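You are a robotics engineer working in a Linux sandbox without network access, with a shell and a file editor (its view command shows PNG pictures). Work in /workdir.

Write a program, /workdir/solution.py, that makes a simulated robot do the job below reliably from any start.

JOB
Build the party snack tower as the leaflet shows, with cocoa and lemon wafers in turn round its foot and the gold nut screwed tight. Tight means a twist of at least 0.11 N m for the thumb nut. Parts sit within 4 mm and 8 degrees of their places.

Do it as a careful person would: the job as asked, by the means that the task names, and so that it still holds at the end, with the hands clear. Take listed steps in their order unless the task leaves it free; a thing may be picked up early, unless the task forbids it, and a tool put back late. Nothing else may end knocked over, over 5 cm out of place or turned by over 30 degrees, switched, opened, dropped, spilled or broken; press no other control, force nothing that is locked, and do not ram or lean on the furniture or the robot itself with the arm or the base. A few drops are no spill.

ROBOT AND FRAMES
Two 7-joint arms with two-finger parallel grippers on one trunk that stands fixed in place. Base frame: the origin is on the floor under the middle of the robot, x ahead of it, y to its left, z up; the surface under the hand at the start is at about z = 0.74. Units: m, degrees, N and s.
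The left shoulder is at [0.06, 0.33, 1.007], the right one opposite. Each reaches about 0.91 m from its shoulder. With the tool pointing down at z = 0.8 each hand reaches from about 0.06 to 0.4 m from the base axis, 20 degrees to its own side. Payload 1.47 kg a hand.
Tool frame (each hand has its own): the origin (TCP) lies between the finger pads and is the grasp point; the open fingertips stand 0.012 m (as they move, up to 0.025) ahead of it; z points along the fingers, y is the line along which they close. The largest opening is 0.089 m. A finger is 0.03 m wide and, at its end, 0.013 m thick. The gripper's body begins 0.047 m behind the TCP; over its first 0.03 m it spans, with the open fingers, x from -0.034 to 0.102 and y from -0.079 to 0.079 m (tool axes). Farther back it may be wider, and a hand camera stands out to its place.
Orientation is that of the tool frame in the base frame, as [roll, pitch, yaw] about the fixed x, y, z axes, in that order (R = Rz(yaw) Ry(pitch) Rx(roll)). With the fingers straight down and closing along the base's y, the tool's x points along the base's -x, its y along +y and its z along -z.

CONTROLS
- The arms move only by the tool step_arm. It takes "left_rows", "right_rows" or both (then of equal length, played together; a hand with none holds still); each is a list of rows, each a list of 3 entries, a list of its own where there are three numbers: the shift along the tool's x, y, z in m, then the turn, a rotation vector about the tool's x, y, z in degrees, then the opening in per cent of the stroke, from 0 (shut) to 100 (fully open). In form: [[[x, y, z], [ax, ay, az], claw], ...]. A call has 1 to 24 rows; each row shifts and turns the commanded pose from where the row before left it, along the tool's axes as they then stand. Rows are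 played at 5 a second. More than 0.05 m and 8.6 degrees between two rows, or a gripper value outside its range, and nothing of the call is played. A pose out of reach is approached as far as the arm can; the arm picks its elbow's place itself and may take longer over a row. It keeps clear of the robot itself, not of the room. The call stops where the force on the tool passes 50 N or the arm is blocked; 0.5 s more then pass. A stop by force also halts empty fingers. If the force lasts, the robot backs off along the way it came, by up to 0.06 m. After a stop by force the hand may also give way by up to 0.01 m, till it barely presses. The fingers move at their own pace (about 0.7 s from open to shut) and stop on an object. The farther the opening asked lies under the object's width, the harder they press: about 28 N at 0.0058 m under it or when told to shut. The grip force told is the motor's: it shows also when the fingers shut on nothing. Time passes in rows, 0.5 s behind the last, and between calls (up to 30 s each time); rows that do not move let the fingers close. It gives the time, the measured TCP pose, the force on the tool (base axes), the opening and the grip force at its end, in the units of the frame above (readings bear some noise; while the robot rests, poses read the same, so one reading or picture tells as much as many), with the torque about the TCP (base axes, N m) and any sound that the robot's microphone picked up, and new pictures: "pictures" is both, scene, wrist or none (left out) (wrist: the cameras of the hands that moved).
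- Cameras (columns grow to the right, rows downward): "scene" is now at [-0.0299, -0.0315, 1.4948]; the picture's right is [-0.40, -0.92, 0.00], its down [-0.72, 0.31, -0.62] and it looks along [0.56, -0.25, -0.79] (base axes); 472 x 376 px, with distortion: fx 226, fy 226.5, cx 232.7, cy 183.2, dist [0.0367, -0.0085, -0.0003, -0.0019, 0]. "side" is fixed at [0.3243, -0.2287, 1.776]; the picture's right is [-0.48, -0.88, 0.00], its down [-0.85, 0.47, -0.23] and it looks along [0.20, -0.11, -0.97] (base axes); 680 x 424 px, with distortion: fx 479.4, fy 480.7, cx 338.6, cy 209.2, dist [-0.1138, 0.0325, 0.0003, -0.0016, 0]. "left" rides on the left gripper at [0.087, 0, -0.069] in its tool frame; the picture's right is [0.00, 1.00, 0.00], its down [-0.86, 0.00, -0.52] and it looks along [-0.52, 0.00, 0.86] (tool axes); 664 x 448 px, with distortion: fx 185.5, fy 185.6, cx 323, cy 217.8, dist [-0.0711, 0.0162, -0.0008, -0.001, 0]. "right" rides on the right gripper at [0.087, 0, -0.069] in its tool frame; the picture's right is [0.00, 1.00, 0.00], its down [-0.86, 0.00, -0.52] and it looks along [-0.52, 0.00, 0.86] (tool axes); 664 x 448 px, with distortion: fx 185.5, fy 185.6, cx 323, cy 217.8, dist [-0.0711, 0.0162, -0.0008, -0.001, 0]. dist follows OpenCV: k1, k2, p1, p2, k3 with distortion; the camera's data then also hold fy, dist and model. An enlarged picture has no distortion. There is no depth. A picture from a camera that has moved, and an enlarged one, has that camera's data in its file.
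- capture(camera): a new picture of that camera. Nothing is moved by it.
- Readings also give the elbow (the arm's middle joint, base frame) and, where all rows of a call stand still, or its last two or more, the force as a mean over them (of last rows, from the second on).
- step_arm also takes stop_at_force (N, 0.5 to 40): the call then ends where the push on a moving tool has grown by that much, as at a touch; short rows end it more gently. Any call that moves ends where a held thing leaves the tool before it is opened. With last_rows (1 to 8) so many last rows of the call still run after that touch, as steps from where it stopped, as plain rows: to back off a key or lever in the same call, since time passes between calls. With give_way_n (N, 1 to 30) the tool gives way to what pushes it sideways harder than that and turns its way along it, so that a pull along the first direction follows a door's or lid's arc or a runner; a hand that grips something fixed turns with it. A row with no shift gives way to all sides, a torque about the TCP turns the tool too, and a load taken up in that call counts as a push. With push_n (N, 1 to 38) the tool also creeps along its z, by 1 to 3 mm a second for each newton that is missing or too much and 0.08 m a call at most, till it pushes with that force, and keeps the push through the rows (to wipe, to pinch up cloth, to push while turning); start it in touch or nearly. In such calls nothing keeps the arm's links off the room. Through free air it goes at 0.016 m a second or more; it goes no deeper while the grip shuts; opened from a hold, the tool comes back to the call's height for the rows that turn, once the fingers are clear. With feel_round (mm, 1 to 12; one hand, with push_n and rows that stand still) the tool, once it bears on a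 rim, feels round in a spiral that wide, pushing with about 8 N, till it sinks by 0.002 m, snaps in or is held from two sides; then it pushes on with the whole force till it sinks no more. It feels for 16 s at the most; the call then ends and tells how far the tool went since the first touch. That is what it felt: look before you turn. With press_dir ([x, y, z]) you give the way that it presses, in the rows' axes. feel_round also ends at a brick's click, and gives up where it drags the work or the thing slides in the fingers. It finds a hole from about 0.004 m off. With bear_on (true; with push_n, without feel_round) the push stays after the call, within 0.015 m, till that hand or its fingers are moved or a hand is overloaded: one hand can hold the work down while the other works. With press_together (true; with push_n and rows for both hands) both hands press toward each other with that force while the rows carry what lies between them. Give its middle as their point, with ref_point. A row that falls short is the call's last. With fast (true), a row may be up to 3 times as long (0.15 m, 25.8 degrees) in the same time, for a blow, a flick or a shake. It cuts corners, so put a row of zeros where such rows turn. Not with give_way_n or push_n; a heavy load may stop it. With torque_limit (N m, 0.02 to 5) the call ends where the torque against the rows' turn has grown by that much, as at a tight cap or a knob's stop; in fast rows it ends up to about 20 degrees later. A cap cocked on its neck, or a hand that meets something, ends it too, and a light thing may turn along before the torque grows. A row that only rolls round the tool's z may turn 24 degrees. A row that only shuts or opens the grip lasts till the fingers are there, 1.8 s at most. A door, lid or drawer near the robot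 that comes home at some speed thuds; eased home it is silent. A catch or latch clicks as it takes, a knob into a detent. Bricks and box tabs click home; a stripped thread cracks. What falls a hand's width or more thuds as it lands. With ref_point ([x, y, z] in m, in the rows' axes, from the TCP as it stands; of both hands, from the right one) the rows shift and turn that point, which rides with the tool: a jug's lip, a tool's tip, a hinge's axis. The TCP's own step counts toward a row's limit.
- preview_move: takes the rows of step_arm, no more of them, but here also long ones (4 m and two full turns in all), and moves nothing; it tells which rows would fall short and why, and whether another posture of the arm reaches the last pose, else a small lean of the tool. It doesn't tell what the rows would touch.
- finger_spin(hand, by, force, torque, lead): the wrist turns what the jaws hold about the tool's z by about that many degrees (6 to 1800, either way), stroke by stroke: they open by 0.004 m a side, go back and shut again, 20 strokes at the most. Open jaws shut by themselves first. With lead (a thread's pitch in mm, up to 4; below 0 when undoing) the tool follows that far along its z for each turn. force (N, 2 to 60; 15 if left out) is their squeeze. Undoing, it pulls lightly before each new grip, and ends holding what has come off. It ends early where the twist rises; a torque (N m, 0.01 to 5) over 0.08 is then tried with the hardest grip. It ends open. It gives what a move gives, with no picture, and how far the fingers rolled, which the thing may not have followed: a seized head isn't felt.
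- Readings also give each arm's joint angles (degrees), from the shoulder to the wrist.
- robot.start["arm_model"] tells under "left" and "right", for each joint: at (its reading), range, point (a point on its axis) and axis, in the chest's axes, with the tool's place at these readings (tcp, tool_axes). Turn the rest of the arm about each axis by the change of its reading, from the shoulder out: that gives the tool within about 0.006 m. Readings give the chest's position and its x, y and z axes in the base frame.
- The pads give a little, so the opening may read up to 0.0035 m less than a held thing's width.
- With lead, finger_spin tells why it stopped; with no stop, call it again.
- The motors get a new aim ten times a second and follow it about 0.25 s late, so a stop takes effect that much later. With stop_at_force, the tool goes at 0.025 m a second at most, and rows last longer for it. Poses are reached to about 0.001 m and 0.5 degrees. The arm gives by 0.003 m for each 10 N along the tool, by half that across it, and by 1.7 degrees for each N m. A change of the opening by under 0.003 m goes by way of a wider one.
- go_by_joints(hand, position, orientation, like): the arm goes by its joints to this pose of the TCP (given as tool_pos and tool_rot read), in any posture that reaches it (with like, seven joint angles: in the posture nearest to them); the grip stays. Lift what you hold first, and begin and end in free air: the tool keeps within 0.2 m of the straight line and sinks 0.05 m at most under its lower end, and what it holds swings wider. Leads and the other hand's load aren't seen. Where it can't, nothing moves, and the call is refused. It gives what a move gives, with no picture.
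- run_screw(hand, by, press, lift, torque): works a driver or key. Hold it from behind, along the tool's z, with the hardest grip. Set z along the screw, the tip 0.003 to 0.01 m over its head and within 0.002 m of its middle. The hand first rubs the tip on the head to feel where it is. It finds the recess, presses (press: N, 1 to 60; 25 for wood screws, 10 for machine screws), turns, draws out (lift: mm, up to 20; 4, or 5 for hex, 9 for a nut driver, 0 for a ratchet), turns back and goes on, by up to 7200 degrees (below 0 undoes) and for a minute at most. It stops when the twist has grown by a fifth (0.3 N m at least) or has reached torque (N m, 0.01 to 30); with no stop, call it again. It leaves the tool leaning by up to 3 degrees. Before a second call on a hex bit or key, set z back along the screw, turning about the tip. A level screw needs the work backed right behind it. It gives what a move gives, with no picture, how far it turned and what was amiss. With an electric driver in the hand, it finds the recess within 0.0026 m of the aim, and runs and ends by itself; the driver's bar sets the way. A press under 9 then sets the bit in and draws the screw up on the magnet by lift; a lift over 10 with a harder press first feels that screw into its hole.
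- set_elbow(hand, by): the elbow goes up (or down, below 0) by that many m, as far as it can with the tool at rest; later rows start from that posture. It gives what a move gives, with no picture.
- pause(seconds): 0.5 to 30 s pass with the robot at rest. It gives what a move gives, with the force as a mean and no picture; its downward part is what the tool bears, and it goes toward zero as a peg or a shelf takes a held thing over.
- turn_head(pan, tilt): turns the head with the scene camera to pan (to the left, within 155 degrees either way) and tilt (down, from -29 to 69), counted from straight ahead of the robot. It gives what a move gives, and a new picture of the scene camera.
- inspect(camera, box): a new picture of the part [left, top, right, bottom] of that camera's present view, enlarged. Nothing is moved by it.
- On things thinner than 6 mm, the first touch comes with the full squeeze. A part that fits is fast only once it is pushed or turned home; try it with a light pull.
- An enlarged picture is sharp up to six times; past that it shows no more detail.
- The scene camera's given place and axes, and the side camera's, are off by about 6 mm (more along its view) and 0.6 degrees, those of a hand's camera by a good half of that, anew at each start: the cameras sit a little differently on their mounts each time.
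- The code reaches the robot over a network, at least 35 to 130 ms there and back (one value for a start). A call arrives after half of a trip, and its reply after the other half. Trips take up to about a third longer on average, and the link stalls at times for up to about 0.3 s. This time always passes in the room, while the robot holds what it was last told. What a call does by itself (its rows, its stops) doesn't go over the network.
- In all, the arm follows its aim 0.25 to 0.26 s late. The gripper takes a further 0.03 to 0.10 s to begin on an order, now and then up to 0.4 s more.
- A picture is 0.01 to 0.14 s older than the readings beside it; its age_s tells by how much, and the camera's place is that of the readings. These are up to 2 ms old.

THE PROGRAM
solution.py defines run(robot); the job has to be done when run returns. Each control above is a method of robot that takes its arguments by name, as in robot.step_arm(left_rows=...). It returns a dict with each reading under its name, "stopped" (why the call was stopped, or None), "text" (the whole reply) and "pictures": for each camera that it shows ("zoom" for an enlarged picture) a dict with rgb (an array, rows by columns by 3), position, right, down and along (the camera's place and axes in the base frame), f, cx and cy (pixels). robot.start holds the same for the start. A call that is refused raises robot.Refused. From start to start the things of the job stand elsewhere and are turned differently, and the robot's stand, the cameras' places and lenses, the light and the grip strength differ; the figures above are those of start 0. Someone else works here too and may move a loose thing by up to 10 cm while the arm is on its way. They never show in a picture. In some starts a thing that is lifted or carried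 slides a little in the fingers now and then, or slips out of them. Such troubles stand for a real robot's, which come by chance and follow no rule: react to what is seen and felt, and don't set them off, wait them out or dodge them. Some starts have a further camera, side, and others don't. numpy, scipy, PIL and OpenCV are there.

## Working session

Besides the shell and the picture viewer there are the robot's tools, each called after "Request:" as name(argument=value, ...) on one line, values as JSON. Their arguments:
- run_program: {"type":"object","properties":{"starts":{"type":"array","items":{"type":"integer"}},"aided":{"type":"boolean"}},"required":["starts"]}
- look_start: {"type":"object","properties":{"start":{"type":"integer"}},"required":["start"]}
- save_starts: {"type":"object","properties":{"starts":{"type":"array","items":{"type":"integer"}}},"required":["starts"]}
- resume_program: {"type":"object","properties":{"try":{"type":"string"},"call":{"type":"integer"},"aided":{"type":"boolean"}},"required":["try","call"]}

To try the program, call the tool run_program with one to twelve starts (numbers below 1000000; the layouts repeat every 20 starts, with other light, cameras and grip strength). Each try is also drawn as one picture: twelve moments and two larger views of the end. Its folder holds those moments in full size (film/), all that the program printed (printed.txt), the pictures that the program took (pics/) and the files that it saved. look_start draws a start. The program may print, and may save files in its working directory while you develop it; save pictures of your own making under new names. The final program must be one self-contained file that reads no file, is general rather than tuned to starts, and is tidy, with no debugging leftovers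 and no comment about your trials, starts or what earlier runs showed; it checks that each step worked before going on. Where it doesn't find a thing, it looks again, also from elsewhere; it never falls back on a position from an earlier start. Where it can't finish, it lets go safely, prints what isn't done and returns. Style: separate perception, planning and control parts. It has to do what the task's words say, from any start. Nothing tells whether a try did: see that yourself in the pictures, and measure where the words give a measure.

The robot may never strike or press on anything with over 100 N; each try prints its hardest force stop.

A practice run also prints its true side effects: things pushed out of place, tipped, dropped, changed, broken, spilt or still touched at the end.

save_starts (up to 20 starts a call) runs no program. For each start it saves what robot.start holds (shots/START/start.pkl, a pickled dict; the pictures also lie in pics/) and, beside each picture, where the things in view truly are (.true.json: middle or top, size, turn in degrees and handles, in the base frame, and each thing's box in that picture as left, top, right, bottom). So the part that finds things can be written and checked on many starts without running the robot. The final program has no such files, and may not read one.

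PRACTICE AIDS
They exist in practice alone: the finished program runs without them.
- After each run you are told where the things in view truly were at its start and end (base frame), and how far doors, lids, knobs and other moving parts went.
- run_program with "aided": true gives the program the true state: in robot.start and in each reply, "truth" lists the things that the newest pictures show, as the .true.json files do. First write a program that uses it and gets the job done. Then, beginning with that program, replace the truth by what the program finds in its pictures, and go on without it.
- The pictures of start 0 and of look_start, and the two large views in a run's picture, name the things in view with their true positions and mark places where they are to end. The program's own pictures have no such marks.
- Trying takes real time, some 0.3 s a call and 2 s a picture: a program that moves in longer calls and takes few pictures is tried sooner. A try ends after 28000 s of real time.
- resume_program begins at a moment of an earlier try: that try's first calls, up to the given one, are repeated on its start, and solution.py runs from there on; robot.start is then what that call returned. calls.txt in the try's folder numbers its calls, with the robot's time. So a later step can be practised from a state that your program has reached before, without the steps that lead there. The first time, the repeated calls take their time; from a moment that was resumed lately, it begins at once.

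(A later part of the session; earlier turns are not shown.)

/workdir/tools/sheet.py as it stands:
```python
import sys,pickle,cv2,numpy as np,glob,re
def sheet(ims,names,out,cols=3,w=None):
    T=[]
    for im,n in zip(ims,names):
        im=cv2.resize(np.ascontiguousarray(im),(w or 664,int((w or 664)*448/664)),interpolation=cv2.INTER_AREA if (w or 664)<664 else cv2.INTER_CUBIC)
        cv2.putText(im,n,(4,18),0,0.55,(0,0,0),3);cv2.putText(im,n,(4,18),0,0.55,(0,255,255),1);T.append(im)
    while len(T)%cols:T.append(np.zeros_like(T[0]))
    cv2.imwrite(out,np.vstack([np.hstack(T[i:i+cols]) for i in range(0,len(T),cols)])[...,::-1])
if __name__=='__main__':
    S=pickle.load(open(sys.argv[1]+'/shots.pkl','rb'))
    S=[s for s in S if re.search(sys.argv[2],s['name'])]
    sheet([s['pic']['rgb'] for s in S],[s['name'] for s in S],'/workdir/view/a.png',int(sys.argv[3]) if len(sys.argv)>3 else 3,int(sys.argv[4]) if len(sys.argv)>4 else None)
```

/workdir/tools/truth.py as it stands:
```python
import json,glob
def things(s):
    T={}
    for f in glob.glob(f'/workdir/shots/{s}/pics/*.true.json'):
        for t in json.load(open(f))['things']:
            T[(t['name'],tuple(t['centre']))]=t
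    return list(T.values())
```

```bash
cd /workdir && cat src/d_planning.py src/e_control.py
```

```text
# ======================================================================================================
# Planning
# ======================================================================================================

class Mishap(Exception):
    """A step did not go as planned."""


class Kinematics:
    """Forward and inverse kinematics of one arm, with the elbow kept upright."""
    WRIST = 0.247
    LOW, HIGH = np.array([[-140, -105, -90, 16, -120, 8, -173], [140, 105, 90, 178, 120, 160, 173]])

    def __init__(self, start, side):
        model = start["arm_model"][side]
        chest = shift(*start["chest position"])
        chest[:3, :3] = np.array(start["chest axes"]).T
        self.readings = np.radians(model["at"])
        self.points = carry(chest, np.array(model["point"]))
        self.axes = unit(np.array(model["axis"]) @ chest[:3, :3].T)
        self.tool = chest @ pose_of(model["tcp"], np.array(model["tool_axes"]).T)
        self.shoulder = self.points[0]

    def forward(self, joints):
        """Tool poses, and each joint's point and axis, for rows of joint angles in radians."""
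        pose, points, axes = np.tile(np.eye(4), (len(joints), 1, 1)), [], []
        for point, axis, angles in zip(self.points, self.axes, (joints - self.readings).T[..., None, None]):
            points.append(pose[:, :3, :3] @ point + pose[:, :3, 3])
            axes.append(pose[:, :3, :3] @ axis)
            cross, link = np.cross(np.eye(3), axis), np.tile(np.eye(4), (len(joints), 1, 1))
            link[:, :3, :3] += np.sin(angles) * cross + (1 - np.cos(angles)) * (cross @ cross)
            link[:, :3, 3] = point - link[:, :3, :3] @ point
            pose = pose @ link
        return pose @ self.tool, np.stack(points, 1), np.stack(axes, 1)

    def solve(self, tools):
        """Joint angles for a stack of tool poses, and by how many degrees each stays inside the easy range."""
        goal, along, free = tools[:, :3, 3], tools[:, :3, 2], [0, 1, 3, 4, 5]
        wrist = goal - self.WRIST * along - self.shoulder
        joints = np.tile(np.radians([0.0, 10, 0, 90, 0, 70, 0]), (len(tools), 1))
        joints[:, 0] = np.arctan2(wrist[:, 1], wrist[:, 0]) * np.sign(self.axes[0, 2])
        for _ in range(18):
            pose, points, axes = self.forward(joints)
            error = np.c_[goal - pose[:, :3, 3], 0.3 * (along - pose[:, :3, 2])]
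            slopes = np.concatenate([np.cross(axes[:, free], pose[:, None, :3, 3] - points[:, free]),
                                     0.3 * np.cross(axes[:, free], pose[:, None, :3, 2])], 2)
            step = np.linalg.solve(slopes @ slopes.swapaxes(1, 2) + 1e-4 * np.eye(5), slopes @ error[..., None])[..., 0]
            joints[:, free] += step / np.maximum(1, np.abs(step).max(1, keepdims=True) / 0.35)
        have, want = pose[:, :3, 0], tools[:, :3, 0]
        joints[:, 6] = np.arctan2((np.cross(have, want) * axes[:, 6]).sum(1), (have * want).sum(1))
        margin = np.minimum(np.degrees(joints) - self.LOW, self.HIGH - np.degrees(joints)).min(1)
        return joints, np.where(np.linalg.norm(error, axis=1) < 0.001, margin, -90.0)

    def first_reached(self, tools):
        """The first of the tool poses that the arm reaches with ease."""
        tools = np.array(tools)
        reached = np.flatnonzero(self.solve(tools)[1] > 1)
        if not len(reached):
            raise Mishap("a place is out of reach")
        return tools[reached[0]]


class Terrain:
    """The heights of all that stands on the table, widened by each of a row of safety margins.

    What is clear of it at one pose is clear all the way straight up from there.
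    """

    def __init__(self, scene, parts, chart, widenings, ground):
        backdrop = scene.backdrop[scene.chart.index(chart.low + chart.cell * np.indices(chart.size).transpose(1, 2, 0))]
        heights = np.where(backdrop > 0, scene.table + backdrop, ground).astype(np.float32)
        for part in parts:
            points = carry(part.pose, part.shape.cloud)
            points = points[np.argsort(points[:, 2])]
            cells = chart.index(points)
            heights[cells] = np.maximum(heights[cells], points[:, 2])
        self.chart, self.layers = chart, {}
        for count in range(1, max(widenings) + 1):
            heights = cv2.dilate(heights, cv2.getStructuringElement(cv2.MORPH_CROSS if count % 2 == 0 else cv2.MORPH_RECT, (3, 3)))
            if count in widenings:
                self.layers[count * chart.cell] = heights + count * chart.cell

    def clearance(self, poses, points):
        """For each pose, the widest margin that the points keep."""
        world = carry(poses.astype(np.float32), points.astype(np.float32))
        cells, result = self.chart.index(world), np.zeros(len(poses))
        for margin, heights in self.layers.items():
            result[(world[..., 2] > heights[cells]).all(1)] = margin
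        return result


class Grip:
    """A way to take a part.

    The fingers close across `width`, and reach `lead` past the point about which the hand leans. They stay above
    `floor` in the part's frame. A grip that is not `final` only serves to stand the part somewhere handier.
    """

    def __init__(self, width, point, yaw=0, leans=(0, 15, 30, 45, 60, 90), lead=0.01, floor=-1.0, final=True, cost=0):
        self.width, self.floor, self.final, self.cost = width, floor, final, cost
        self.wide, self.loose = width + 0.013, max(width + 0.007 * (width > 0.005), 0.006)
        self.tools = np.array([shift(*point) @ pointing_down(yaw, lean) @ shift(0, 0, lead - fingertip(width))
                               for lean in sorted({*leans, *(-lean for lean in leans)})])


def collar_grips(collar, lean):
    point = (0, collar.corners[:, 1].max() - 0.001, collar.height - 0.008)
    return [Grip(0.002, point, yaw, leans, lead=0, final=leans == (lean,))
            for yaw in (0, 180) for leans in ((lean,), (15 - 15 * (lean > 0), 35))]


WAFER_GRIPS = [Grip(0.04, (0, 0.008, 0.08), 90), Grip(0.04, (0, -0.008, 0.08), 90),
               Grip(0.02, (0, 0, 0.08), final=False)]
GRIPS = {
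    POST: [Grip(0.024, (0, 0, 0.1185)), Grip(0.0277, (0, 0, 0.1185), 90, (45, 60, 90), cost=10)],
    COCOA: WAFER_GRIPS,
    LEMON: WAFER_GRIPS,
    LARGE_COLLAR: collar_grips(LARGE_COLLAR, 19),
    TIER: [Grip(0.032, (0, 0, 0.0187), yaw, (0, 12), lead=0, floor=0.0187) for yaw in (0, 30)],
    NUT: [Grip(0.03, (0, 0, 0.025), leans=(0,), lead=0.008),
          Grip(0.03, (0, 0, 0.025), leans=(20, 45, 60, 90, 135), lead=0.008, final=False)],
    ROLL: [Grip(0.02, (0, 0, 0.059))],
    SMALL_COLLAR: collar_grips(SMALL_COLLAR, 0),
    STAR: [Grip(0.008, (0, 0, 0.065)), Grip(0.0453, (0, 0, 0.069), 90, (45, 60, 90), lead=0.005, cost=10)],
}


class Load(Part):
    """A part in the fingers: its pose in the tool's frame, where it came from, and the tries made to fit it."""

    def __init__(self, part, tool, grip):
        super().__init__(part.shape, inverse(tool) @ part.pose)
        self.origin, self.grip, self.tries = part.pose, grip, 0


def hand_points(opening, load=None):
    skin = hand_model(round(1000 * opening))[1]
    return skin if load is None else np.r_[skin, carry(load.pose, load.shape.edges[:, :3])]


def slot_spins(slot, load):
    """Turns of the part about its axis that are as good as the slot's own pose."""
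    if slot.shape in COLLARS:
        finger = inverse(load.pose) @ [0, 0, 0.0075, 1]
        return BASE.spins() @ turn(Z, -np.degrees(np.arctan2(finger[1], finger[0])))
    return BASE.spins() if slot.shape is STAR else slot.shape.spins()


class Planner:
    """Chooses grips, places and ways through the air for one arm."""

    def __init__(self, kinematics, scene):
        self.kinematics, self.scene, self.failed = kinematics, scene, []

    def site(self, centre, parts):
        chart = Chart(centre[:2] - 0.3, centre[:2] + 0.3, 0.0015)
        near = [part for part in parts if np.linalg.norm(part.middle - centre) < 0.45]
        return Terrain(self.scene, near, chart, (1, 2, 3, 5, 8, 13), 0.0)

    def strain(self, tools, opening, terrain, lift=0.1):
        """How awkward each tool pose is; infinite where the hand has no room or cannot come straight down."""
        costs = np.full(len(tools), np.inf)
        level = np.flatnonzero((tilt(tools) > 117) & (np.abs(tools[:, 2, 1]) < 0.4))
        if len(level):
            tools = tools[level]
            column = np.concatenate([raised(tools, height) for height in (0, lift, lift + 0.07)])
            margins = self.kinematics.solve(column)[1].reshape(3, -1)
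            ease, room = margins[:2].min(0), terrain.clearance(tools, hand_points(opening))
            cost = (0.04 / np.maximum(room, 1e-4) + 0.4 * np.maximum(0, 15 - ease) + 4 * (margins[2] < 2)
                    + (180 - tilt(tools)) / 8)
            for pose in self.failed:
                cost += 25 * (np.abs((tools - pose) * [1, 1, 1, 10]).max((1, 2)) < 0.15)
            costs[level] = np.where((room > 0) & (ease > 3), cost, np.inf)
        return costs

    def has_room(self, part, tool, opening):
        terrain = self.site(part.middle, self.scene.parts(but=part))
        return np.isfinite(self.strain(tool[None], opening, terrain)[0])

    def takes(self, part):
        """For each grip and lean, the easiest way to take the part: (cost, tool pose, load)."""
        terrain, options = self.site(part.middle, self.scene.parts(but=part)), []
        for grip in GRIPS[part.shape]:
            tools = (part.pose @ part.shape.spins() @ grip.tools[:, None]).reshape(-1, 4, 4)
            tips = np.array([[x, y, fingertip(grip.width)] for x in (-0.015, 0.015) for y in (-0.02, 0.02)])
            floor = max(self.scene.table + 0.002, part.pose[2, 3] + grip.floor)
            rises = np.maximum(0, floor - carry(tools, tips)[..., 2].min(1))
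            tools[:, 2, 3] += rises
            costs = self.strain(tools, grip.wide, terrain) + grip.cost + 200 * rises + np.where(rises > 0.019, np.inf, 0)
            for cost, row in zip(costs.reshape(len(grip.tools), -1), tools.reshape(len(grip.tools), -1, 4, 4)):
                if np.isfinite(cost.min()):
                    tool = row[cost.argmin()]
                    options.append((cost.min(), tool, Load(part, tool, grip)))
        return sorted(options, key=lambda option: option[0])

    def fittings(self, loads, slots):
        """For each load, the easiest way to set it into one of the slots: (cost, slot, spin)."""
        tower, found = self.scene.tower, []
        terrain = self.site(tower.pose[:3, 3], self.scene.loose if slots[0].shape in COLLARS else self.scene.parts())
        for load in loads:
            ways = [(slot, spin) for slot in slots if slot.shape is load.shape for spin in slot_spins(slot, load)]
            if not (ways and load.grip.final):
                found.append((np.inf, None, None))
                continue
            tools = np.array([raised(tower.place_of(slot) @ spin @ inverse(load.pose), 0.03 * (slot.shape is LARGE_COLLAR))
                              for slot, spin in ways])
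            costs = self.strain(tools, load.grip.loose, terrain, ways[0][0].over + 0.04)
            found.append((costs.min(), *ways[costs.argmin()]))
        return found

    def free_spots(self, shape, but):
        """Places on bare wood with room round them, near the tower and within easy reach."""
        chart, free = self.scene.chart, np.uint8(self.scene.bare & (self.scene.backdrop == 0))
        if but is not None:
            free[chart.index(carry(but.pose, but.shape.cloud))] = 1
        for part in self.scene.parts(but):
            free[chart.index(carry(part.pose, part.shape.cloud))] = 0
        radius = np.linalg.norm(shape.corners[:, :2], axis=1).max()
        room = cv2.distanceTransform(free, cv2.DIST_L2, 5) * chart.cell - radius
        places = chart.low + chart.cell * np.indices(chart.size).transpose(1, 2, 0)
        reach = np.linalg.norm(places - self.kinematics.shoulder[:2], axis=-1)
        score = np.where(room > 0.015, 1 + 4 * np.minimum(room, 0.07) - np.abs(reach - 0.5), 0).astype(np.float32)
        return [shift(*chart.place(*cell), self.scene.table) for cell in peaks(score, 4)]

    def standings(self, loads, rest, but=None):
        """For each load, the easiest way to put it on the table in the given rest: (cost, the part's pose)."""
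        found = [(np.inf, None)] * len(loads)
        if loads[0].shape is STAR and tilt(rest) < 1:
            return found
        for spot in self.free_spots(loads[0].shape, but):
            terrain = self.site(spot[:3, 3], self.scene.parts(but))
            poses = np.array([spot @ turn(Z, yaw) @ rest for yaw in range(0, 360, 30)])
            for index, load in enumerate(loads):
                costs = self.strain(poses @ inverse(load.pose), load.grip.wide, terrain)
                found[index] = min(found[index], (costs.min(), poses[costs.argmin()]), key=lambda way: way[0])
        return found

    def choose(self, parts, slots):
        """The part to take next, the tool's pose for it and the load that results.

        Where no grip leads straight into a slot, one is chosen with which the part can be stood on the table.
        """
        options = {part: self.takes(part)[:10] for part in parts}
        ways = [(cost, part, tool, load) for part in parts for cost, tool, load in options[part]]
        totals = [way[0] + fitting[0] for way, fitting in zip(ways, self.fittings([way[3] for way in ways], slots))]
        if np.isfinite(totals).any():
            return ways[int(np.argmin(totals))][1:]
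        for index, part in itertools.product(range(2), parts):
            if options[part] and index < len(part.shape.rests):
                stands = self.standings([load for _, _, load in options[part]], part.shape.rests[index], part)
                totals = [option[0] + stand[0] for option, stand in zip(options[part], stands)]
                if np.isfinite(totals).any():
                    return (part, *options[part][int(np.argmin(totals))][1:])
        raise Mishap(f"there is no way to take the {parts[0].shape.name}")

    def route(self, start, goal, points):
        """Poses that lead up from the start, across by the joints, and to a place straight above the goal."""
        scene, lifts = self.scene, np.array([0, 0.025, 0.05, 0.08, 0.11, 0.15, 0.19, 0.24, 0.3])
        chart = Chart(scene.chart.low, scene.chart.place(*scene.chart.size), 0.005)
        terrain = Terrain(scene, scene.parts(), chart, (1, 2, 5), scene.table)

        def stops(poses, costs):
            joints, margins = self.kinematics.solve(np.array(poses))
            return [stop for stop, margin in zip(zip(costs, poses, joints), margins) if margin > -3]

        def room(first, second):
            count = 4 + int(np.degrees(np.abs(second - first) * [3, 3, 3, 3, 2, 2, 1]).max() / 8)
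            return terrain.clearance(self.kinematics.forward(np.linspace(first, second, count))[0], points).min()

        ups, downs = (stops([raised(pose, lift) for lift in lifts], lifts) for pose in (start, goal))
        middle = (start[:3, 3] + goal[:3, 3] + self.kinematics.shoulder) / 3 + 0.1 * X
        vias = stops([shift(*middle[:2], scene.table + height) @ pointing_down(180, 10) for height in (0.3, 0.42)], (0.4, 0.5))
        routes = [(up, down) for up in ups for down in downs] + list(itertools.product(ups, vias, downs))
        legs = functools.cache(lambda first, second: room(np.array(first), np.array(second)))
        for margin in (0.02, 0.009, 0.004):
            for way in sorted(routes, key=lambda way: sum(stop[0] for stop in way)):
                if all(legs(tuple(a[2]), tuple(b[2])) > margin for a, b in zip(way, way[1:])):
                    return [stop[1] for stop in way]
        raise Mishap("there is no clear way through the air")


# ======================================================================================================
# Control
# ======================================================================================================

class Arm:
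    """One arm with its gripper and its camera."""
    STROKE = 0.0888

    def __init__(self, robot, side):
        self.robot, self.side, self.readings = robot, side, dict(robot.start)
        self.kinematics, self.camera = Kinematics(robot.start, side), Camera()
        self.lens = robot.start["pictures"][side]
        self.mount = inverse(self.pose) @ camera_pose(self.lens)
        self.aim, self.width, self.load = self.pose, self.reading("opening"), None

    def call(self, control, **arguments):
        try:
            reply = getattr(self.robot, control)(**arguments)
        except self.robot.Refused as refusal:
            self.aim = self.pose
            raise Mishap(f"{control} was refused: {refusal}") from refusal
        self.readings.update(reply)
        return reply

    def reading(self, name):
        return self.readings[f"{self.side}_{name}"]

    @property
    def pose(self):
        return pose_of(self.reading("tool_pos"),
                       Rotation.from_euler("xyz", self.reading("tool_rot"), degrees=True).as_matrix())

    def check_load(self):
        if self.load is not None:
            opening, width = self.reading("opening"), self.load.grip.width
            if not max(0.0012, width - 0.006) < opening < width + 0.006:
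                name, self.load = self.load.shape.name, None
                raise Mishap(f"the {name} is not in the fingers")

    def play(self, path, **options):
        """Plays one row for each pose of the path; tells whether the arm went all the way."""
        for first in range(0, len(path), 24):
            rows = []
            for pose in path[first:first + 24]:
                rows.append([(inverse(self.aim) @ pose)[:3, 3].tolist(), rotation_between(self.aim, pose).tolist(),
                             float(np.clip(100 * self.width / self.STROKE, 0, 100))])
                self.aim = pose
            stopped = self.call("step_arm", **{f"{self.side}_rows": rows}, pictures="none", **options)["stopped"]
            if stopped or "push_n" in options or distance(self.aim, self.pose) > 0.006:
                self.aim = self.pose
            self.check_load()
            if stopped:
                return False
        return True

    def glide(self, goal, stride=0.012, **options):
        """Goes along a straight line; tells whether the arm got there."""
        count = int(max(distance(self.aim, goal) / stride, np.linalg.norm(rotation_between(self.aim, goal)) / 4)) + 1
        return self.play([blend(self.aim, goal, (k + 1) / count) for k in range(count)], **options)

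    def feel_to(self, goal, force=6, stride=0.005):
        """Goes slowly along a straight line and stops at a touch; tells whether the arm got there."""
        return self.glide(goal, stride, stop_at_force=force)

    def rest(self):
        """Lets the arm come to rest, and counts the next move from where it then is."""
        self.call("pause", seconds=0.5)
        self.aim = self.pose
        self.check_load()

    def settle(self, goal):
        """Takes out what is left of the tool's error at a goal close by."""
        for _ in range(2):
            self.rest()
            if np.linalg.norm((self.aim - goal)[:2, 3]) < 0.0008:
                break
            self.glide(goal, 0.002)

    def swing(self, goal, splits=2):
        """Goes by the joints; a way that is refused as a whole is gone in halves."""
        joints = self.kinematics.solve(goal[None])[0]
        angles = Rotation.from_matrix(goal[:3, :3]).as_euler("xyz", degrees=True)
        try:
            stopped = self.call("go_by_joints", hand=self.side, position=goal[:3, 3].tolist(),
                                orientation=angles.tolist(), like=np.degrees(joints[0]).tolist())["stopped"]
        except Mishap:
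            if not splits:
                raise
            middle = self.kinematics.forward((self.kinematics.solve(self.pose[None])[0] + joints) / 2)[0][0]
            self.swing(middle, splits - 1)
            self.swing(goal, splits - 1)
            return
        self.aim = self.pose if stopped else goal
        self.check_load()
        if stopped:
            raise Mishap(f"the arm stopped on its way: {stopped}")

    def set_fingers(self, width):
        if width != self.width:
            self.width = width
            self.play([self.aim])

    def let_go(self):
        width, self.load = self.load.grip.loose, None
        self.set_fingers(width)

    def look(self, points):
        """A view, enlarged as far as it still holds the points."""
        self.rest()
        size = np.array(self.lens["rgb"].shape[1::-1])
        local = carry(inverse(self.pose @ self.mount), points)
        pixels = self.lens["f"] * local[:, :2] / np.maximum(local[:, 2:], 0.02) + [self.lens["cx"], self.lens["cy"]]
        low, high = pixels.min(0).clip(0, size), pixels.max(0).clip(0, size)
        half = size * np.clip(((high - low + 20) / size).max(), 0.42, 0.7) / 2
        middle = ((low + high) / 2).clip(half, size - half)
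        box = [int(value) for value in np.r_[middle - half, middle + half]]
        picture = self.call("inspect", camera=self.side, box=box)["pictures"]["zoom"]
        return View(picture, self.camera, Part(hand_model(round(1000 * self.reading("opening")))[0], self.pose))
```

```bash
cd /workdir && cat src/f_job.py src/z_debug.py
```

```text
# ======================================================================================================
# The job
# ======================================================================================================

PARKED = shift(0.3, 0.3, 1.08) @ pointing_down(90)
FIRST_LOOKOUTS = [(0.42, -0.2), (0.42, 0.05), (0.42, -0.5), (0.62, -0.2), (0.62, 0.05), (0.62, -0.5)]
# Places to look from, counted from the base: the usual ones, then others for what those do not show.
LOOKOUTS = [(0, 0.22), (0.2, 0.22), (0.2, -0.02), (0.2, -0.26), (0.2, -0.48), (0, -0.48), (0, -0.26), (0, -0.02)]
SPARE_LOOKOUTS = [(0.1, 0.1), (0.1, -0.14), (0.1, -0.37), (0.1, -0.62), (0.3, -0.4), (0.3, -0.14), (-0.1, -0.3),
                  (-0.1, 0.1)]
# Sideways shifts with which a part that does not go in is tried again.
PECKS = np.r_[np.zeros((1, 2)), polygon(0.0014, 4), polygon(0.0026, 4, phase=45)]
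THREAD_PITCH = 1.25
TIGHT = 0.22
PATIENCE = 8


def box(centre, low, high):
    """The corners of a box, given from a centre."""
    return centre + np.array(list(itertools.product(*zip(low, high))))


class Builder:
    """Carries out the leaflet's steps with the right arm, and checks each one."""

    def __init__(self, robot):
        self.arm, self.idle_arm = Arm(robot, "right"), Arm(robot, "left")
        self.scene, self.steps = Scene(), leaflet_steps()
        self.planner = Planner(self.arm.kinematics, self.scene)
        self.unsure, self.tight = False, False

    def open_slots(self, slots=None):
        return [slot for slot in slots or itertools.chain(*self.steps) if slot not in self.scene.tower.filled]

    def wanted(self):
        return [HOLDER] + [slot.shape for slot in self.open_slots()]

    # ---- Moving and looking ----

    def travel(self, goal):
        arm = self.arm
        way = self.planner.route(arm.aim, goal, hand_points(arm.reading("opening"), arm.load))
        if distance(way[0], arm.aim) > 0.001 and not arm.glide(way[0]):
            raise Mishap("the hand was held back on its way up")
        for pose in way[1:]:
            arm.swing(pose)
        if distance(way[-1], goal) > 0.001 and not arm.feel_to(goal, 8):
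            raise Mishap("the hand met something on its way down")

    def rise(self, height):
        """Lifts the hand straight up, by the height or as far as it reaches."""
        lifts = [raised(self.arm.aim, lift) for lift in np.linspace(height, 0, 8)]
        self.arm.glide(self.arm.kinematics.first_reached(lifts), 0.008)

    def overlook(self, spot):
        """A view of the table round a spot, from high above it."""
        spot, tool = np.r_[spot, self.scene.table], pointing_down(180, 20)
        tool = shift(*spot + 0.38 * Z - (tool @ self.arm.mount)[:3, 3]) @ tool
        inward = unit((self.arm.kinematics.shoulder - spot) * [1, 1, 0])
        self.travel(self.arm.kinematics.first_reached([shift(*0.02 * k * inward) @ tool for k in range(20)]))
        return self.arm.look(box(spot, (-0.2, -0.36, 0), (0.29, 0.36, 0)))

    def circle(self, height, yaws, aside=0.0):
        """Views of the tower from each side that the hand can get to."""
        centre, views = self.scene.tower.pose[:3, 3], []
        for yaw in yaws:
            try:
                self.travel(self.arm.kinematics.first_reached(
                    [shift(*centre + height * Z) @ pointing_down(yaw) @ shift(aside)]))
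            except Mishap:
                continue
            views.append(self.arm.look(box(centre, (-0.1, -0.1, 0), (0.1, 0.1, self.scene.tower.top - centre[2]))))
        return views

    def calibrate(self, views):
        base = Part(BASE, self.scene.tower.pose)
        calibrate(self.arm.camera, base, views, self.scene.loose)
        self.scene.tower.pose, self.scene.table = base.pose, base.pose[2, 3]

    def survey(self):
        """Finds the base, calibrates the camera on it, and finds everything else."""
        scene, views = self.scene, []
        self.idle_arm.swing(PARKED)
        for spot in FIRST_LOOKOUTS:
            views.append(self.overlook(spot))
            if scene.tower.search(views, scene.chart, scene.table, []):
                break
        else:
            raise Mishap("the base is not to be found")
        close = self.circle(0.235, (60, 180, 300))
        views += [self.overlook(scene.tower.pose[:2, 3] + offset) for offset in LOOKOUTS]
        self.calibrate(close + closest_views(views, scene.tower.pose[:3, 3], 5))
        self.unsure = bool(scene.take_stock(views, self.wanted()))
        scene.map_table(views)
        if scene.having(POST):
            close += self.circle(0.13, (60, 180, 300))
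            self.calibrate(close + closest_views(views, scene.tower.pose[:3, 3], 5))

    def look_round(self, step):
        """Finds again whatever has moved or fallen: first near the hand, then all over the table."""
        scene, views = self.scene, []
        centre, hand = scene.tower.pose[:2, 3], self.arm.pose[:2, 3]
        if np.linalg.norm(hand - centre) < 0.13:
            self.audit(step)
        spots = sorted(centre + LOOKOUTS, key=lambda spot: np.linalg.norm(spot - hand)) + list(centre + SPARE_LOOKOUTS)
        for count, spot in enumerate(spots, 1):
            views.append(self.overlook(spot))
            if count in (2, 4, 8, 12, 16):
                near = closest_views(views, scene.tower.pose[:3, 3], 3)
                tower_seen = not near or scene.follow_tower(near)
                if not scene.take_stock(views[-8:], self.wanted()) and tower_seen:
                    break
        self.unsure = False

    def audit(self, slots):
        """Looks at the tower from all round, and notes which of the slots are filled as they should be."""
        scene, tower = self.scene, self.scene.tower
        views = self.circle(max(tower.top - scene.table, 0.17) + 0.06, (300, 180, 60), 0.07)
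        if not scene.follow_tower(views):
            raise Mishap("the tower is not to be seen")
        for slot in slots:
            self.note(slot, *scene.examine(slot, views))

    def note(self, slot, part, seated):
        """Books a slot as filled or open; a part that sits badly counts as loose again."""
        scene = self.scene
        scene.tower.filled = [other for other in scene.tower.filled if other is not slot] + [slot] * seated
        if part is not None:
            scene.loose = [other for other in scene.loose if not overlap(other, part)] + [part] * (not seated)

    # ---- Handling ----

    def pick(self, slots):
        """Takes up a part for one of the slots."""
        arm, scene = self.arm, self.scene
        parts = [part for part in scene.loose if any(part.shape is slot.shape for slot in slots)]
        if not parts:
            raise Mishap(f"no {slots[0].shape.name} is to be found")
        part, tool, load = self.planner.choose(parts, slots)
        self.planner.failed.append(tool)
        top = max(carry(part.pose, part.shape.corners)[:, 2].max() + 0.05, scene.table + 0.135)
        hover = arm.kinematics.first_reached([raised(tool, lift) for lift in np.linspace(top - tool[2, 3], 0.04, 6)])
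        self.travel(hover)
        arm.set_fingers(load.grip.wide)
        view = arm.look(box(part.middle, (-0.1, -0.1, -0.04), (0.1, 0.1, 0.04)))
        near = [other for other in scene.loose if np.linalg.norm(other.middle - part.middle) < 0.2]
        if not scene.check(near, [view]):
            raise Mishap("things have been moved")
        tool, load.origin = part.pose @ inverse(load.pose), part.pose
        if not self.planner.has_room(part, tool, load.grip.wide):
            return
        arm.glide(raised(tool, hover[2, 3] - tool[2, 3]), 0.003)
        if not arm.feel_to(tool) and distance(arm.pose, tool) > 0.003:
            raise Mishap(f"the hand met something on its way to the {part.shape.name}")
        arm.set_fingers(0)
        scene.loose.remove(part)
        load.pose = shift(*(inverse(arm.pose) @ tool)[:3, 3] * [1, 0, 1]) @ load.pose
        arm.load = load
        arm.check_load()
        self.planner.failed.pop()

    def look_with_load(self, points):
        """A view of the points and of the load, whose place in the fingers is measured anew."""
        arm = self.arm
        view = arm.look(np.r_[points, carry(arm.pose @ arm.load.pose, arm.load.shape.corners)])
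        follow_load(arm.load, view, self.scene.parts())
        return view

    def put_down(self):
        """Sets the load on a free spot of the table, upright if it can be, or else where it came from."""
        arm, load = self.arm, self.arm.load
        stands = (self.planner.standings([load], rest)[0] for rest in load.shape.rests[:2])
        place = next((pose for cost, pose in stands if np.isfinite(cost)), load.origin)
        self.travel(raised(place, 0.04) @ inverse(load.pose))
        self.look_with_load(place[None, :3, 3])
        arm.glide(raised(place, 0.035) @ inverse(load.pose), 0.004)
        arm.feel_to(raised(place, -0.004) @ inverse(load.pose), 4, 0.003)
        arm.let_go()
        self.scene.loose.append(Part(load.shape, place))
        self.rise(0.05)

    def line_up(self, slots):
        """Brings the load just over a slot, measuring the tower on the way; gives the slot and the load's seat."""
        arm, scene, tower, load = self.arm, self.scene, self.scene.tower, self.arm.load
        views = []
        for close in (False, True):
            _, slot, spin = self.planner.fittings([load], slots)[0]
            seat = tower.place_of(slot) @ spin
            if close:
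                goal = seat @ shift(0, 0, slot.over) @ inverse(load.pose)
                points = box(seat[:3, 3], (-0.06, -0.06, 0), (0.06, 0.06, 0.03))
            else:
                tool = raised(seat, max(tower.top, scene.table + 0.1) + 0.03 - seat[2, 3]) @ inverse(load.pose)
                back = -unit(tool[:3, 0] * [1, 1, 0])
                goal = arm.kinematics.first_reached([shift(*way * back - drop * Z) @ tool for drop in (0, 0.015)
                                                     for way in (0.08, 0.06, 0.04, 0.02, 0, -0.04)])
                points = box(tower.pose[:3, 3], (-0.1, -0.1, 0), (0.1, 0.1, tower.top - scene.table))
            self.travel(goal)
            views.append(self.look_with_load(points))
            if not scene.follow_tower(views):
                raise Mishap("the tower is not to be seen")
        return slot, tower.place_of(slot) @ spin

    def insert(self, slot, seat):
        """Lowers the load into the slot, trying a little to each side if it meets the rim; tells whether it is in."""
        arm = self.arm

        def tool(height, aside=(0, 0)):
            return shift(*aside, 0) @ seat @ shift(0, 0, height) @ inverse(arm.load.pose)
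        height = slot.depth + 0.004
        arm.glide(tool(slot.over), 0.003)
        if not arm.feel_to(tool(height), 5):
            return False
        arm.settle(tool(height))
        for count, aside in enumerate(PECKS):
            if count:
                arm.feel_to(tool(height, aside), 5, 0.001)
            arm.feel_to(tool(-0.002, aside), 5, 0.003)
            height = (inverse(seat) @ arm.pose @ arm.load.pose)[2, 3]
            if height < slot.play:
                return True
            height += 0.004
            arm.glide(raised(arm.aim, 0.004), 0.002)
        return False

    def lower_round_wafers(self, slot, seat):
        """Lowers the large collar as far as the inner finger fits between two wafers; tells whether it got there."""
        arm = self.arm
        outward = unit((seat @ inverse(arm.load.pose) @ [0, 0, fingertip(0), 1] - seat[:, 3])[:3] * [1, 1, 0])

        def tool(height, aside):
            return shift(*aside * outward + height * Z) @ seat @ inverse(arm.load.pose)
        arm.glide(tool(slot.over, 0.003), 0.003)
        if not arm.feel_to(tool(0.058, 0.003), 4, 0.003):
            return False
        arm.settle(tool(0.056, 0.0006))
        if not arm.feel_to(tool(0.032, 0.0006), 3, 0.002):
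            arm.glide(raised(arm.aim, 0.001))
        return (inverse(seat) @ arm.pose @ arm.load.pose)[2, 3] < slot.play

    def screw_down(self, seat):
        """Spins the nut down its thread and tightens it; the hand ends open round it."""
        arm, home = self.arm, seat @ inverse(self.arm.load.pose)
        opening, arm.load = arm.load.grip.wide, None
        for _ in range(6):
            stopped = arm.call("finger_spin", hand=arm.side, by=720, lead=THREAD_PITCH, torque=0.07)["stopped"]
            arm.aim, arm.width = arm.pose, opening
            arm.glide(raised(home, 0.001 if stopped else max(0.001, arm.pose[2, 3] - home[2, 3] - 0.001)), 0.003)
            if stopped and self.tighten(opening):
                return True
        return False

    def tighten(self, opening):
        """Turns the nut in small steps, pressing so that the tower cannot turn along; tells whether it is tight."""
        arm = self.arm
        arm.set_fingers(0)
        arm.play([arm.aim] * 6, push_n=15, bear_on=True)
        tight = False
        for _ in range(20):
            arm.play([arm.aim @ turn(Z, 2.5)] * 3, push_n=15, bear_on=True)
            tight = arm.reading("ft_torque")[2] > TIGHT
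            if tight:
                break
        arm.set_fingers(opening)
        return tight

    def place(self, slots):
        """Sets the load into one of the slots and checks that it sits there."""
        arm, scene, shape = self.arm, self.scene, self.arm.load.shape
        arm.load.tries += 1
        slot, seat = self.line_up(slots)
        if not (self.lower_round_wafers if shape is LARGE_COLLAR else self.insert)(slot, seat):
            self.planner.failed.append(seat @ inverse(arm.load.pose))
            raise Mishap(f"the {shape.name} does not go in")
        if shape is NUT:
            self.tight = self.screw_down(seat)
        else:
            arm.let_go()
        self.rise(0.11 if shape is LARGE_COLLAR else 0.07)
        view = arm.look(box(seat[:3, 3], (-0.09, -0.09, 0), (0.09, 0.09, shape.height)))
        scene.tower.filled.append(slot)
        if not (scene.follow_tower([view]) and scene.examine(slot, [view])[1]):
            self.audit([slot])
        if slot not in scene.tower.filled:
            raise Mishap(f"the {shape.name} does not sit right")

    # ---- The whole job ----

    def advance(self, step):
        """One move towards finishing the step."""
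        load, slots = self.arm.load, self.open_slots(step)
        if load is None:
            self.look_round(step) if self.unsure else self.pick(slots)
        elif load.tries < 2 and np.isfinite(self.planner.fittings([load], slots)[0][0]):
            self.place(slots)
        else:
            self.put_down()

    def build(self, step):
        """Finishes a step, in spite of a few mishaps."""
        mishaps = 0
        for _ in range(8 * (PATIENCE + len(step))):
            if not self.open_slots(step):
                return
            try:
                self.advance(step)
            except Mishap as mishap:
                print(f"Mishap: {mishap}.")
                mishaps, self.unsure = mishaps + 1, True
                if mishaps > PATIENCE + len(step):
                    break
        raise Mishap(f"the step with the {step[0].shape.name} does not come off")

    def withdraw(self):
        """Lets go of anything still held and takes the hand clear of the tower."""
        if self.arm.load is not None:
            self.put_down()
        self.overlook(self.scene.tower.pose[:2, 3] + (0, -0.26))

    def report(self):
        undone = [f"{slot.shape.name} not in place" for slot in self.open_slots()] + ["nut not tight"] * (not self.tight)
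        print("Not done: " + ", ".join(undone) + "." if undone else "The tower is built and its nut is tight.")


def run(robot):
    builder = Builder(robot)
    try:
        builder.survey()
        for step in builder.steps:
            builder.build(step)
    except Mishap as mishap:
        print(f"Giving up: {mishap}.")
    try:
        builder.withdraw()
    except Mishap as mishap:
        print(f"The hand could not be taken clear: {mishap}.")
    builder.report()


# ---------------- development only ----------------
import pickle, time, os, traceback, json
class D:
    n = 0; log = None; views = []; b = None; t = 0
CFG = json.load(open('/workdir/dev/cfg.json'))
SH = {s.name: s for s in SOUGHT + (BASE,)}
def say(*a): print(*a, file=D.log, flush=True)
def pp(p): return '(%.1f %.1f %.1f y%.1f t%.1f)' % (*(1000 * p[:3, 3]), heading(p), tilt(p))
def mm(v): return '[' + ' '.join('%.1f' % (1000 * x) for x in v) + ']'
def dg(v): return '[' + ' '.join('%.1f' % x for x in v) + ']'
def wrap(owner, name):
    def deco(f):
        old = getattr(owner, name) if owner else globals()[name]
        new = lambda *a, **k: f(old, *a, **k)
        setattr(owner, name, new) if owner else globals().__setitem__(name, new)
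    return deco
@wrap(Arm, 'call')
def _(old, self, control, **k):
    try: r = old(self, control, **k)
    except Mishap as m: say('REFUSED', str(m)[:150], np.round(k.get('like', 0)), self.reading('joint angles')); raise
    D.n += 1; D.t = r.get('time', D.t)
    extra = ' | '.join(l[:110] for l in r['text'].split('\n') if not l.startswith(('left_', 'right_', 'chest', 'head', 'time', 'right joints', 'left joints')) and 'as was asked' not in l)
    if control != 'inspect':
        say('  #%d t%.0f %s%s z%.4f e%s r%s F%s Tz%.2f w%.4f %s%s' % (D.n, D.t, control[:5], len(k.get('right_rows', [])) or '', self.pose[2, 3], mm((self.pose - (self.aim if control != 'go_by_joints' else shift(*k['position'])))[:3, 3]), dg(rotation_between(self.aim, self.pose)) if control != 'go_by_joints' else '', self.reading('wrist_force'), self.reading('ft_torque')[2], self.reading('opening'), 'STOP ' if r['stopped'] else '', extra))
    else: D.pic = r['pictures']['zoom']
    return r
@wrap(Arm, 'look')
def _(old, self, points):
    v = old(self, points); v.rgb = D.pic['rgb']; v.n = D.n
    ok, buf = cv2.imencode('.png', v.rgb)
    pickle.dump(dict(n=D.n, png=buf, pic={k: x for k, x in D.pic.items() if k != 'rgb'}, tool=self.pose, opening=self.reading('opening'), state=state(D.b, False)), open('v/%04d.pkl' % D.n, 'wb'))
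    say('  look #%d f%.0f' % (D.n, v.focal)); return v
def overlay(views, parts, tag):
    for v in views:
        im = cv2.resize(v.rgb, None, fx=1.5, fy=1.5, interpolation=cv2.INTER_CUBIC); keep, v.load = v.load, []
        for t in traces(parts + keep, [v], []):
            for u in t.pixels: cv2.circle(im, (int((u[0] * 1.5 + .25) * 16), int((u[1] * 1.5 + .25) * 16)), 13, (0, 255, 0), -1, cv2.LINE_AA, 4)
        v.load = keep
        cv2.imwrite('o/%04d_%s.jpg' % (v.n, tag), im[..., ::-1], [1, 88])
def sc(x): return '--' if x is None else '%d' % (100 * x)
@wrap(None, 'fit_guesses')
def _(old, shape, *a, **k):
    f = old(shape, *a, **k); say('   fits', shape.name, ' '.join(sc(x) for x, _ in f[:9]), pp(f[0][1].pose) if f else ''); return f
@wrap(None, 'calibrate')
def _(old, cam, base, views, others):
    old(cam, base, views, others); say('CAL', len(views), mm(cam.correction[:3, 3]), np.round(rotation_between(np.eye(4), cam.correction), 2), pp(base.pose))
@wrap(None, 'follow_load')
def _(old, load, view, others):
    before = load.pose; s = old(load, view, others); m = np.zeros((1, 3))
    say('   load', sc(s), 'moved', mm((carry(load.pose, m) - carry(before, m))[0]), dg(rotation_between(inverse(before), inverse(load.pose)))); return s
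@wrap(Tower, 'follow')
def _(old, self, views, others):
    before = self.pose.copy(); s = old(self, views, others)
    say('   tower', sc(s), pp(self.pose), 'moved', mm((self.pose - before)[:3, 3]), 'lean', dg(rotation_between(np.eye(4), self.lean))); return s
@wrap(Scene, 'follow_tower')
def _(old, self, views):
    r = old(self, views); overlay(views[-1:], self.tower.parts, 'tower'); return r
@wrap(Scene, 'follow')
def _(old, self, part, views):
    before = part.middle; s = old(self, part, views); D.line.append('%s:%s(%.1f)' % (part.shape.name[:3], sc(s), 1000 * np.linalg.norm(part.middle - before))); return s
@wrap(Scene, 'check')
def _(old, self, parts, views):
    D.line = []; r = old(self, parts, views); say('   check', ' '.join(D.line))
    if len(views) == 1: overlay(views, self.parts(), 'check')
    return r
@wrap(Scene, 'take_stock')
def _(old, self, views, wanted):
    r = old(self, views, wanted); say('STOCK missing', [s.name for s in r]); overlay(views, self.parts(), 'stock'); return r
@wrap(Scene, 'examine')
def _(old, self, slot, views):
    p, ok = old(self, slot, views)
    if p is not None:
        e = inverse(self.tower.place_of(slot)) @ p.pose; m = slot.shape.middle
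        say('EXAM', slot.shape.name, ok, mm(carry(e, m[None])[0] - m), 'tilt %.1f' % tilt(e))
    else: say('EXAM', slot.shape.name, 'not seen')
    return p, ok
@wrap(Planner, 'choose')
def _(old, self, parts, slots):
    t = time.process_time(); part, tool, load = old(self, parts, slots)
    say('PICK', part.shape.name, pp(part.pose), 'tool', pp(tool), 'w', load.grip.width, load.grip.final, '%.1fs' % (time.process_time() - t)); return part, tool, load
@wrap(Builder, 'line_up')
def _(old, self, slots):
    slot, seat = old(self, slots); say('SEAT', pp(seat), 'tool', pp(seat @ inverse(self.arm.load.pose))); return slot, seat
for _name in ('insert', 'lower_round_wafers'):
    @wrap(Builder, _name)
    def _(old, self, slot, seat):
        n = D.n; r = old(self, slot, seat); say('INSERT', slot.shape.name, r, 'calls', D.n - n, mm((inverse(seat) @ self.arm.pose @ self.arm.load.pose)[:3, 3])); return r
def state(b, full=True):
    s, a = b.scene, b.arm; slots = sum(b.steps, []); L = a.load
    d = dict(n=D.n, table=s.table, pose=s.tower.pose.copy(), lean=s.tower.lean, filled=[slots.index(x) for x in s.tower.filled], loose=[(p.shape.name, p.pose) for p in s.loose], corr=a.camera.correction, wood=a.camera.wood, width=a.width, aim=a.aim, unsure=b.unsure, tight=b.tight,
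             load=L and (L.shape.name, L.pose, L.origin, GRIPS[L.shape].index(L.grip), L.tries))
    if full: d.update(bare=np.packbits(s.bare), backdrop=s.backdrop.astype(np.float16), readings={k: v for k, v in a.readings.items() if k not in ('pictures',)})
    return d
def restore(b, d):
    s, a = b.scene, b.arm; slots = sum(b.steps, [])
    s.table, s.tower.pose, s.tower.lean, s.tower.filled = d['table'], d['pose'], d['lean'], [slots[i] for i in d['filled']]
    s.loose = [Part(SH[n], p) for n, p in d['loose']]; a.camera.correction, a.camera.wood, a.width, a.aim, b.unsure, b.tight = d['corr'], d['wood'], d['width'], d['aim'], d['unsure'], d['tight']
    a.load = None
    if d['load']:
        n, pose, origin, g, tries = d['load']; a.load = Load(Part(SH[n], origin), np.eye(4), GRIPS[SH[n]][g]); a.load.pose, a.load.tries = pose, tries
    if 'bare' in d:
        s.bare = np.unpackbits(d['bare'])[:s.bare.size].reshape(s.bare.shape) > 0; s.backdrop = d['backdrop'].astype(np.float32); a.readings = d['readings']
@wrap(Builder, 'advance')
def _(old, self, step):
    pickle.dump(state(self), open('s/%04d.pkl' % D.n, 'wb')); say('STATE', D.n, 't%.0f' % D.t)
    try: old(self, step)
    except Mishap as m: say('MISHAP #%d' % D.n, m); raise
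def run(robot):
    D.log = open('log.txt', 'w')
    for d in 'vos': os.makedirs(d, exist_ok=True)
    resumed = 'arm_model' not in robot.start
    if resumed: robot.start = pickle.load(open('/workdir/runs/%s/start.pkl' % CFG['run'], 'rb'))
    pickle.dump(dict(robot.start), open('start.pkl', 'wb'))
    D.b = b = Builder(robot)
    try:
        try:
            if resumed:
                restore(b, pickle.load(open('/workdir/runs/%s/s/%04d.pkl' % (CFG['run'], CFG['call']), 'rb'))); D.n = CFG['call']
            else: b.survey()
            pickle.dump(state(b), open('s/%04d.pkl' % D.n, 'wb'))
            for step in b.steps[:CFG.get('steps', 99)]: b.build(step)
        except Mishap as m: print('Giving up', m); say('GIVEUP', m)
        if CFG.get('steps', 99) > 0: b.finish() if hasattr(b, 'finish') else b.withdraw()
        b.report() if CFG.get('steps', 99) > 8 else 0
    except Exception:
        say(traceback.format_exc()); print(traceback.format_exc()[-400:])
    say('END t%.0f' % D.t)
```

```bash
cd /workdir; cat tools/off2.py tools/lg.sh tools/build.py; ls tools runs | head -120
```

```text
import sys,pickle,time,glob,os;sys.path.insert(0,'/workdir/tools')
from build import source
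from truth import things
from sheet import sheet
exec(source(upto='f'))
SH = {s.name: s for s in SOUGHT + (BASE,)}
def pp(p):return '(%.1f %.1f %.1f y%.1f t%.1f)'%(*(1000*p[:3,3]),heading(p),tilt(p))
def mm(v): return '[' + ' '.join('%.1f' % (1000 * x) for x in v) + ']'
def dg(v): return '[' + ' '.join('%.1f' % x for x in v) + ']'
class FakeRobot:
    class Refused(Exception):pass
    def __init__(s,run): s.start=pickle.load(open(f'/workdir/runs/{run}/start.pkl','rb'))
def restore(b, d):
    s, a = b.scene, b.arm; slots = sum(b.steps, [])
    s.table, s.tower.pose, s.tower.lean, s.tower.filled = d['table'], d['pose'].copy(), d['lean'], [slots[i] for i in d['filled']]
    s.loose = [Part(SH[n], p) for n, p in d['loose']]; a.camera.correction, a.camera.wood, a.width, a.aim, b.unsure, b.tight = d['corr'], d['wood'], d['width'], d['aim'], d['unsure'], d['tight']
    a.load = None
    if d['load']:
        n, pose, origin, g, tries = d['load']; a.load = Load(Part(SH[n], origin), np.eye(4), GRIPS[SH[n]][g]); a.load.pose, a.load.tries = pose, tries
    if 'bare' in d:
        s.bare = np.unpackbits(d['bare'])[:s.bare.size].reshape(s.bare.shape) > 0; s.backdrop = d['backdrop'].astype(np.float32); a.readings = d['readings']
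def builder(run,n=None,kind='s'):
    b=Builder(FakeRobot(run))
    f=f'/workdir/runs/{run}/{kind}/%04d.pkl'%n if n is not None else sorted(glob.glob(f'/workdir/runs/{run}/s/*.pkl'))[0]
    d=pickle.load(open(f,'rb'));restore(b,d['state'] if kind=='v' else d);return b
def view(run,n,cam):
    d=pickle.load(open(f'/workdir/runs/{run}/v/%04d.pkl'%n,'rb'));pic=dict(d['pic'],rgb=cv2.imdecode(d['png'],1))
    v=View(pic,cam,Part(hand_model(round(1000*d['opening']))[0],d['tool']));v.rgb=pic['rgb'];v.n=n;return v
def numbers(run): return [int(os.path.basename(f)[:4]) for f in sorted(glob.glob(f'/workdir/runs/{run}/v/*.pkl'))]
def draw(v,parts,k=1.5,crop=None):
    im=cv2.resize(v.rgb,None,fx=k,fy=k,interpolation=cv2.INTER_CUBIC);keep,v.load=v.load,[]
    for t in traces(parts+keep,[v],[]):
        for u in t.pixels:cv2.circle(im,(int((u[0]*k+(k-1)/2)*16),int((u[1]*k+(k-1)/2)*16)),14,(0,255,0),-1,cv2.LINE_AA,4)
    v.load=keep
    if crop is not None:
        c=(v.project(crop[0][None])[0]*k).astype(int);r=int(crop[1]*k);h=int(r*448/664)
        im=cv2.copyMakeBorder(im,r,r,r,r,0)[max(0,c[1]+r-h):c[1]+r+h,max(0,c[0]):c[0]+2*r]
    return im
#!/bin/bash
# summary of a run's log
for r in "$@"; do echo "== $r"; grep -E '^(CAL|STOCK|PICK|INSERT|EXAM|MISHAP|GIVEUP|END|Trace|NUT|[A-Za-z]*Error)|   load' /workdir/runs/$r/log.txt | sed -E 's/ wafer//; s/^   //' | cut -c1-130; done
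import sys,glob,os
os.chdir('/workdir')
def source(debug=False,upto='z'):
    return ''.join(open(f).read() for f in sorted(glob.glob('src/*.py')) if (debug or not f.endswith('z_debug.py')) and os.path.basename(f)[0]<=upto)
if __name__=='__main__':
    open('solution.py','w').write(source('debug' in sys.argv))
    print(len(open('solution.py').readlines()),'lines')
runs:
002_start0
003_start0
004_start0
005_start0
006_start0
006_start1
006_start10
006_start13
006_start2
006_start3
006_start4
006_start5
006_start6
006_start7
006_start8
006_start9
007_start0
008_start0
009_start0
010_start0
011_start0
012_start0
013_start0
014_start0
014_start15
014_start6
014_start9
015_start15
016_start0
016_start15
016_start6
016_start9
017_start0
017_start15
017_start6
017_start9

tools:
build.py
colstat.py
lg.sh
meas.py
meas2.py
meas3.py
montage.py
off.py
off2.py
sheet.py
t1.py
t10.py
t11.py
t12.py
t13.py
t14.py
t15.py
t2.py
t3.py
t4.py
t5.py
t6.py
t7.py
t8.py
t9.py
t_card.py
t_col.py
t_det.py
t_lab.py
t_leaf.py
truth.py
```

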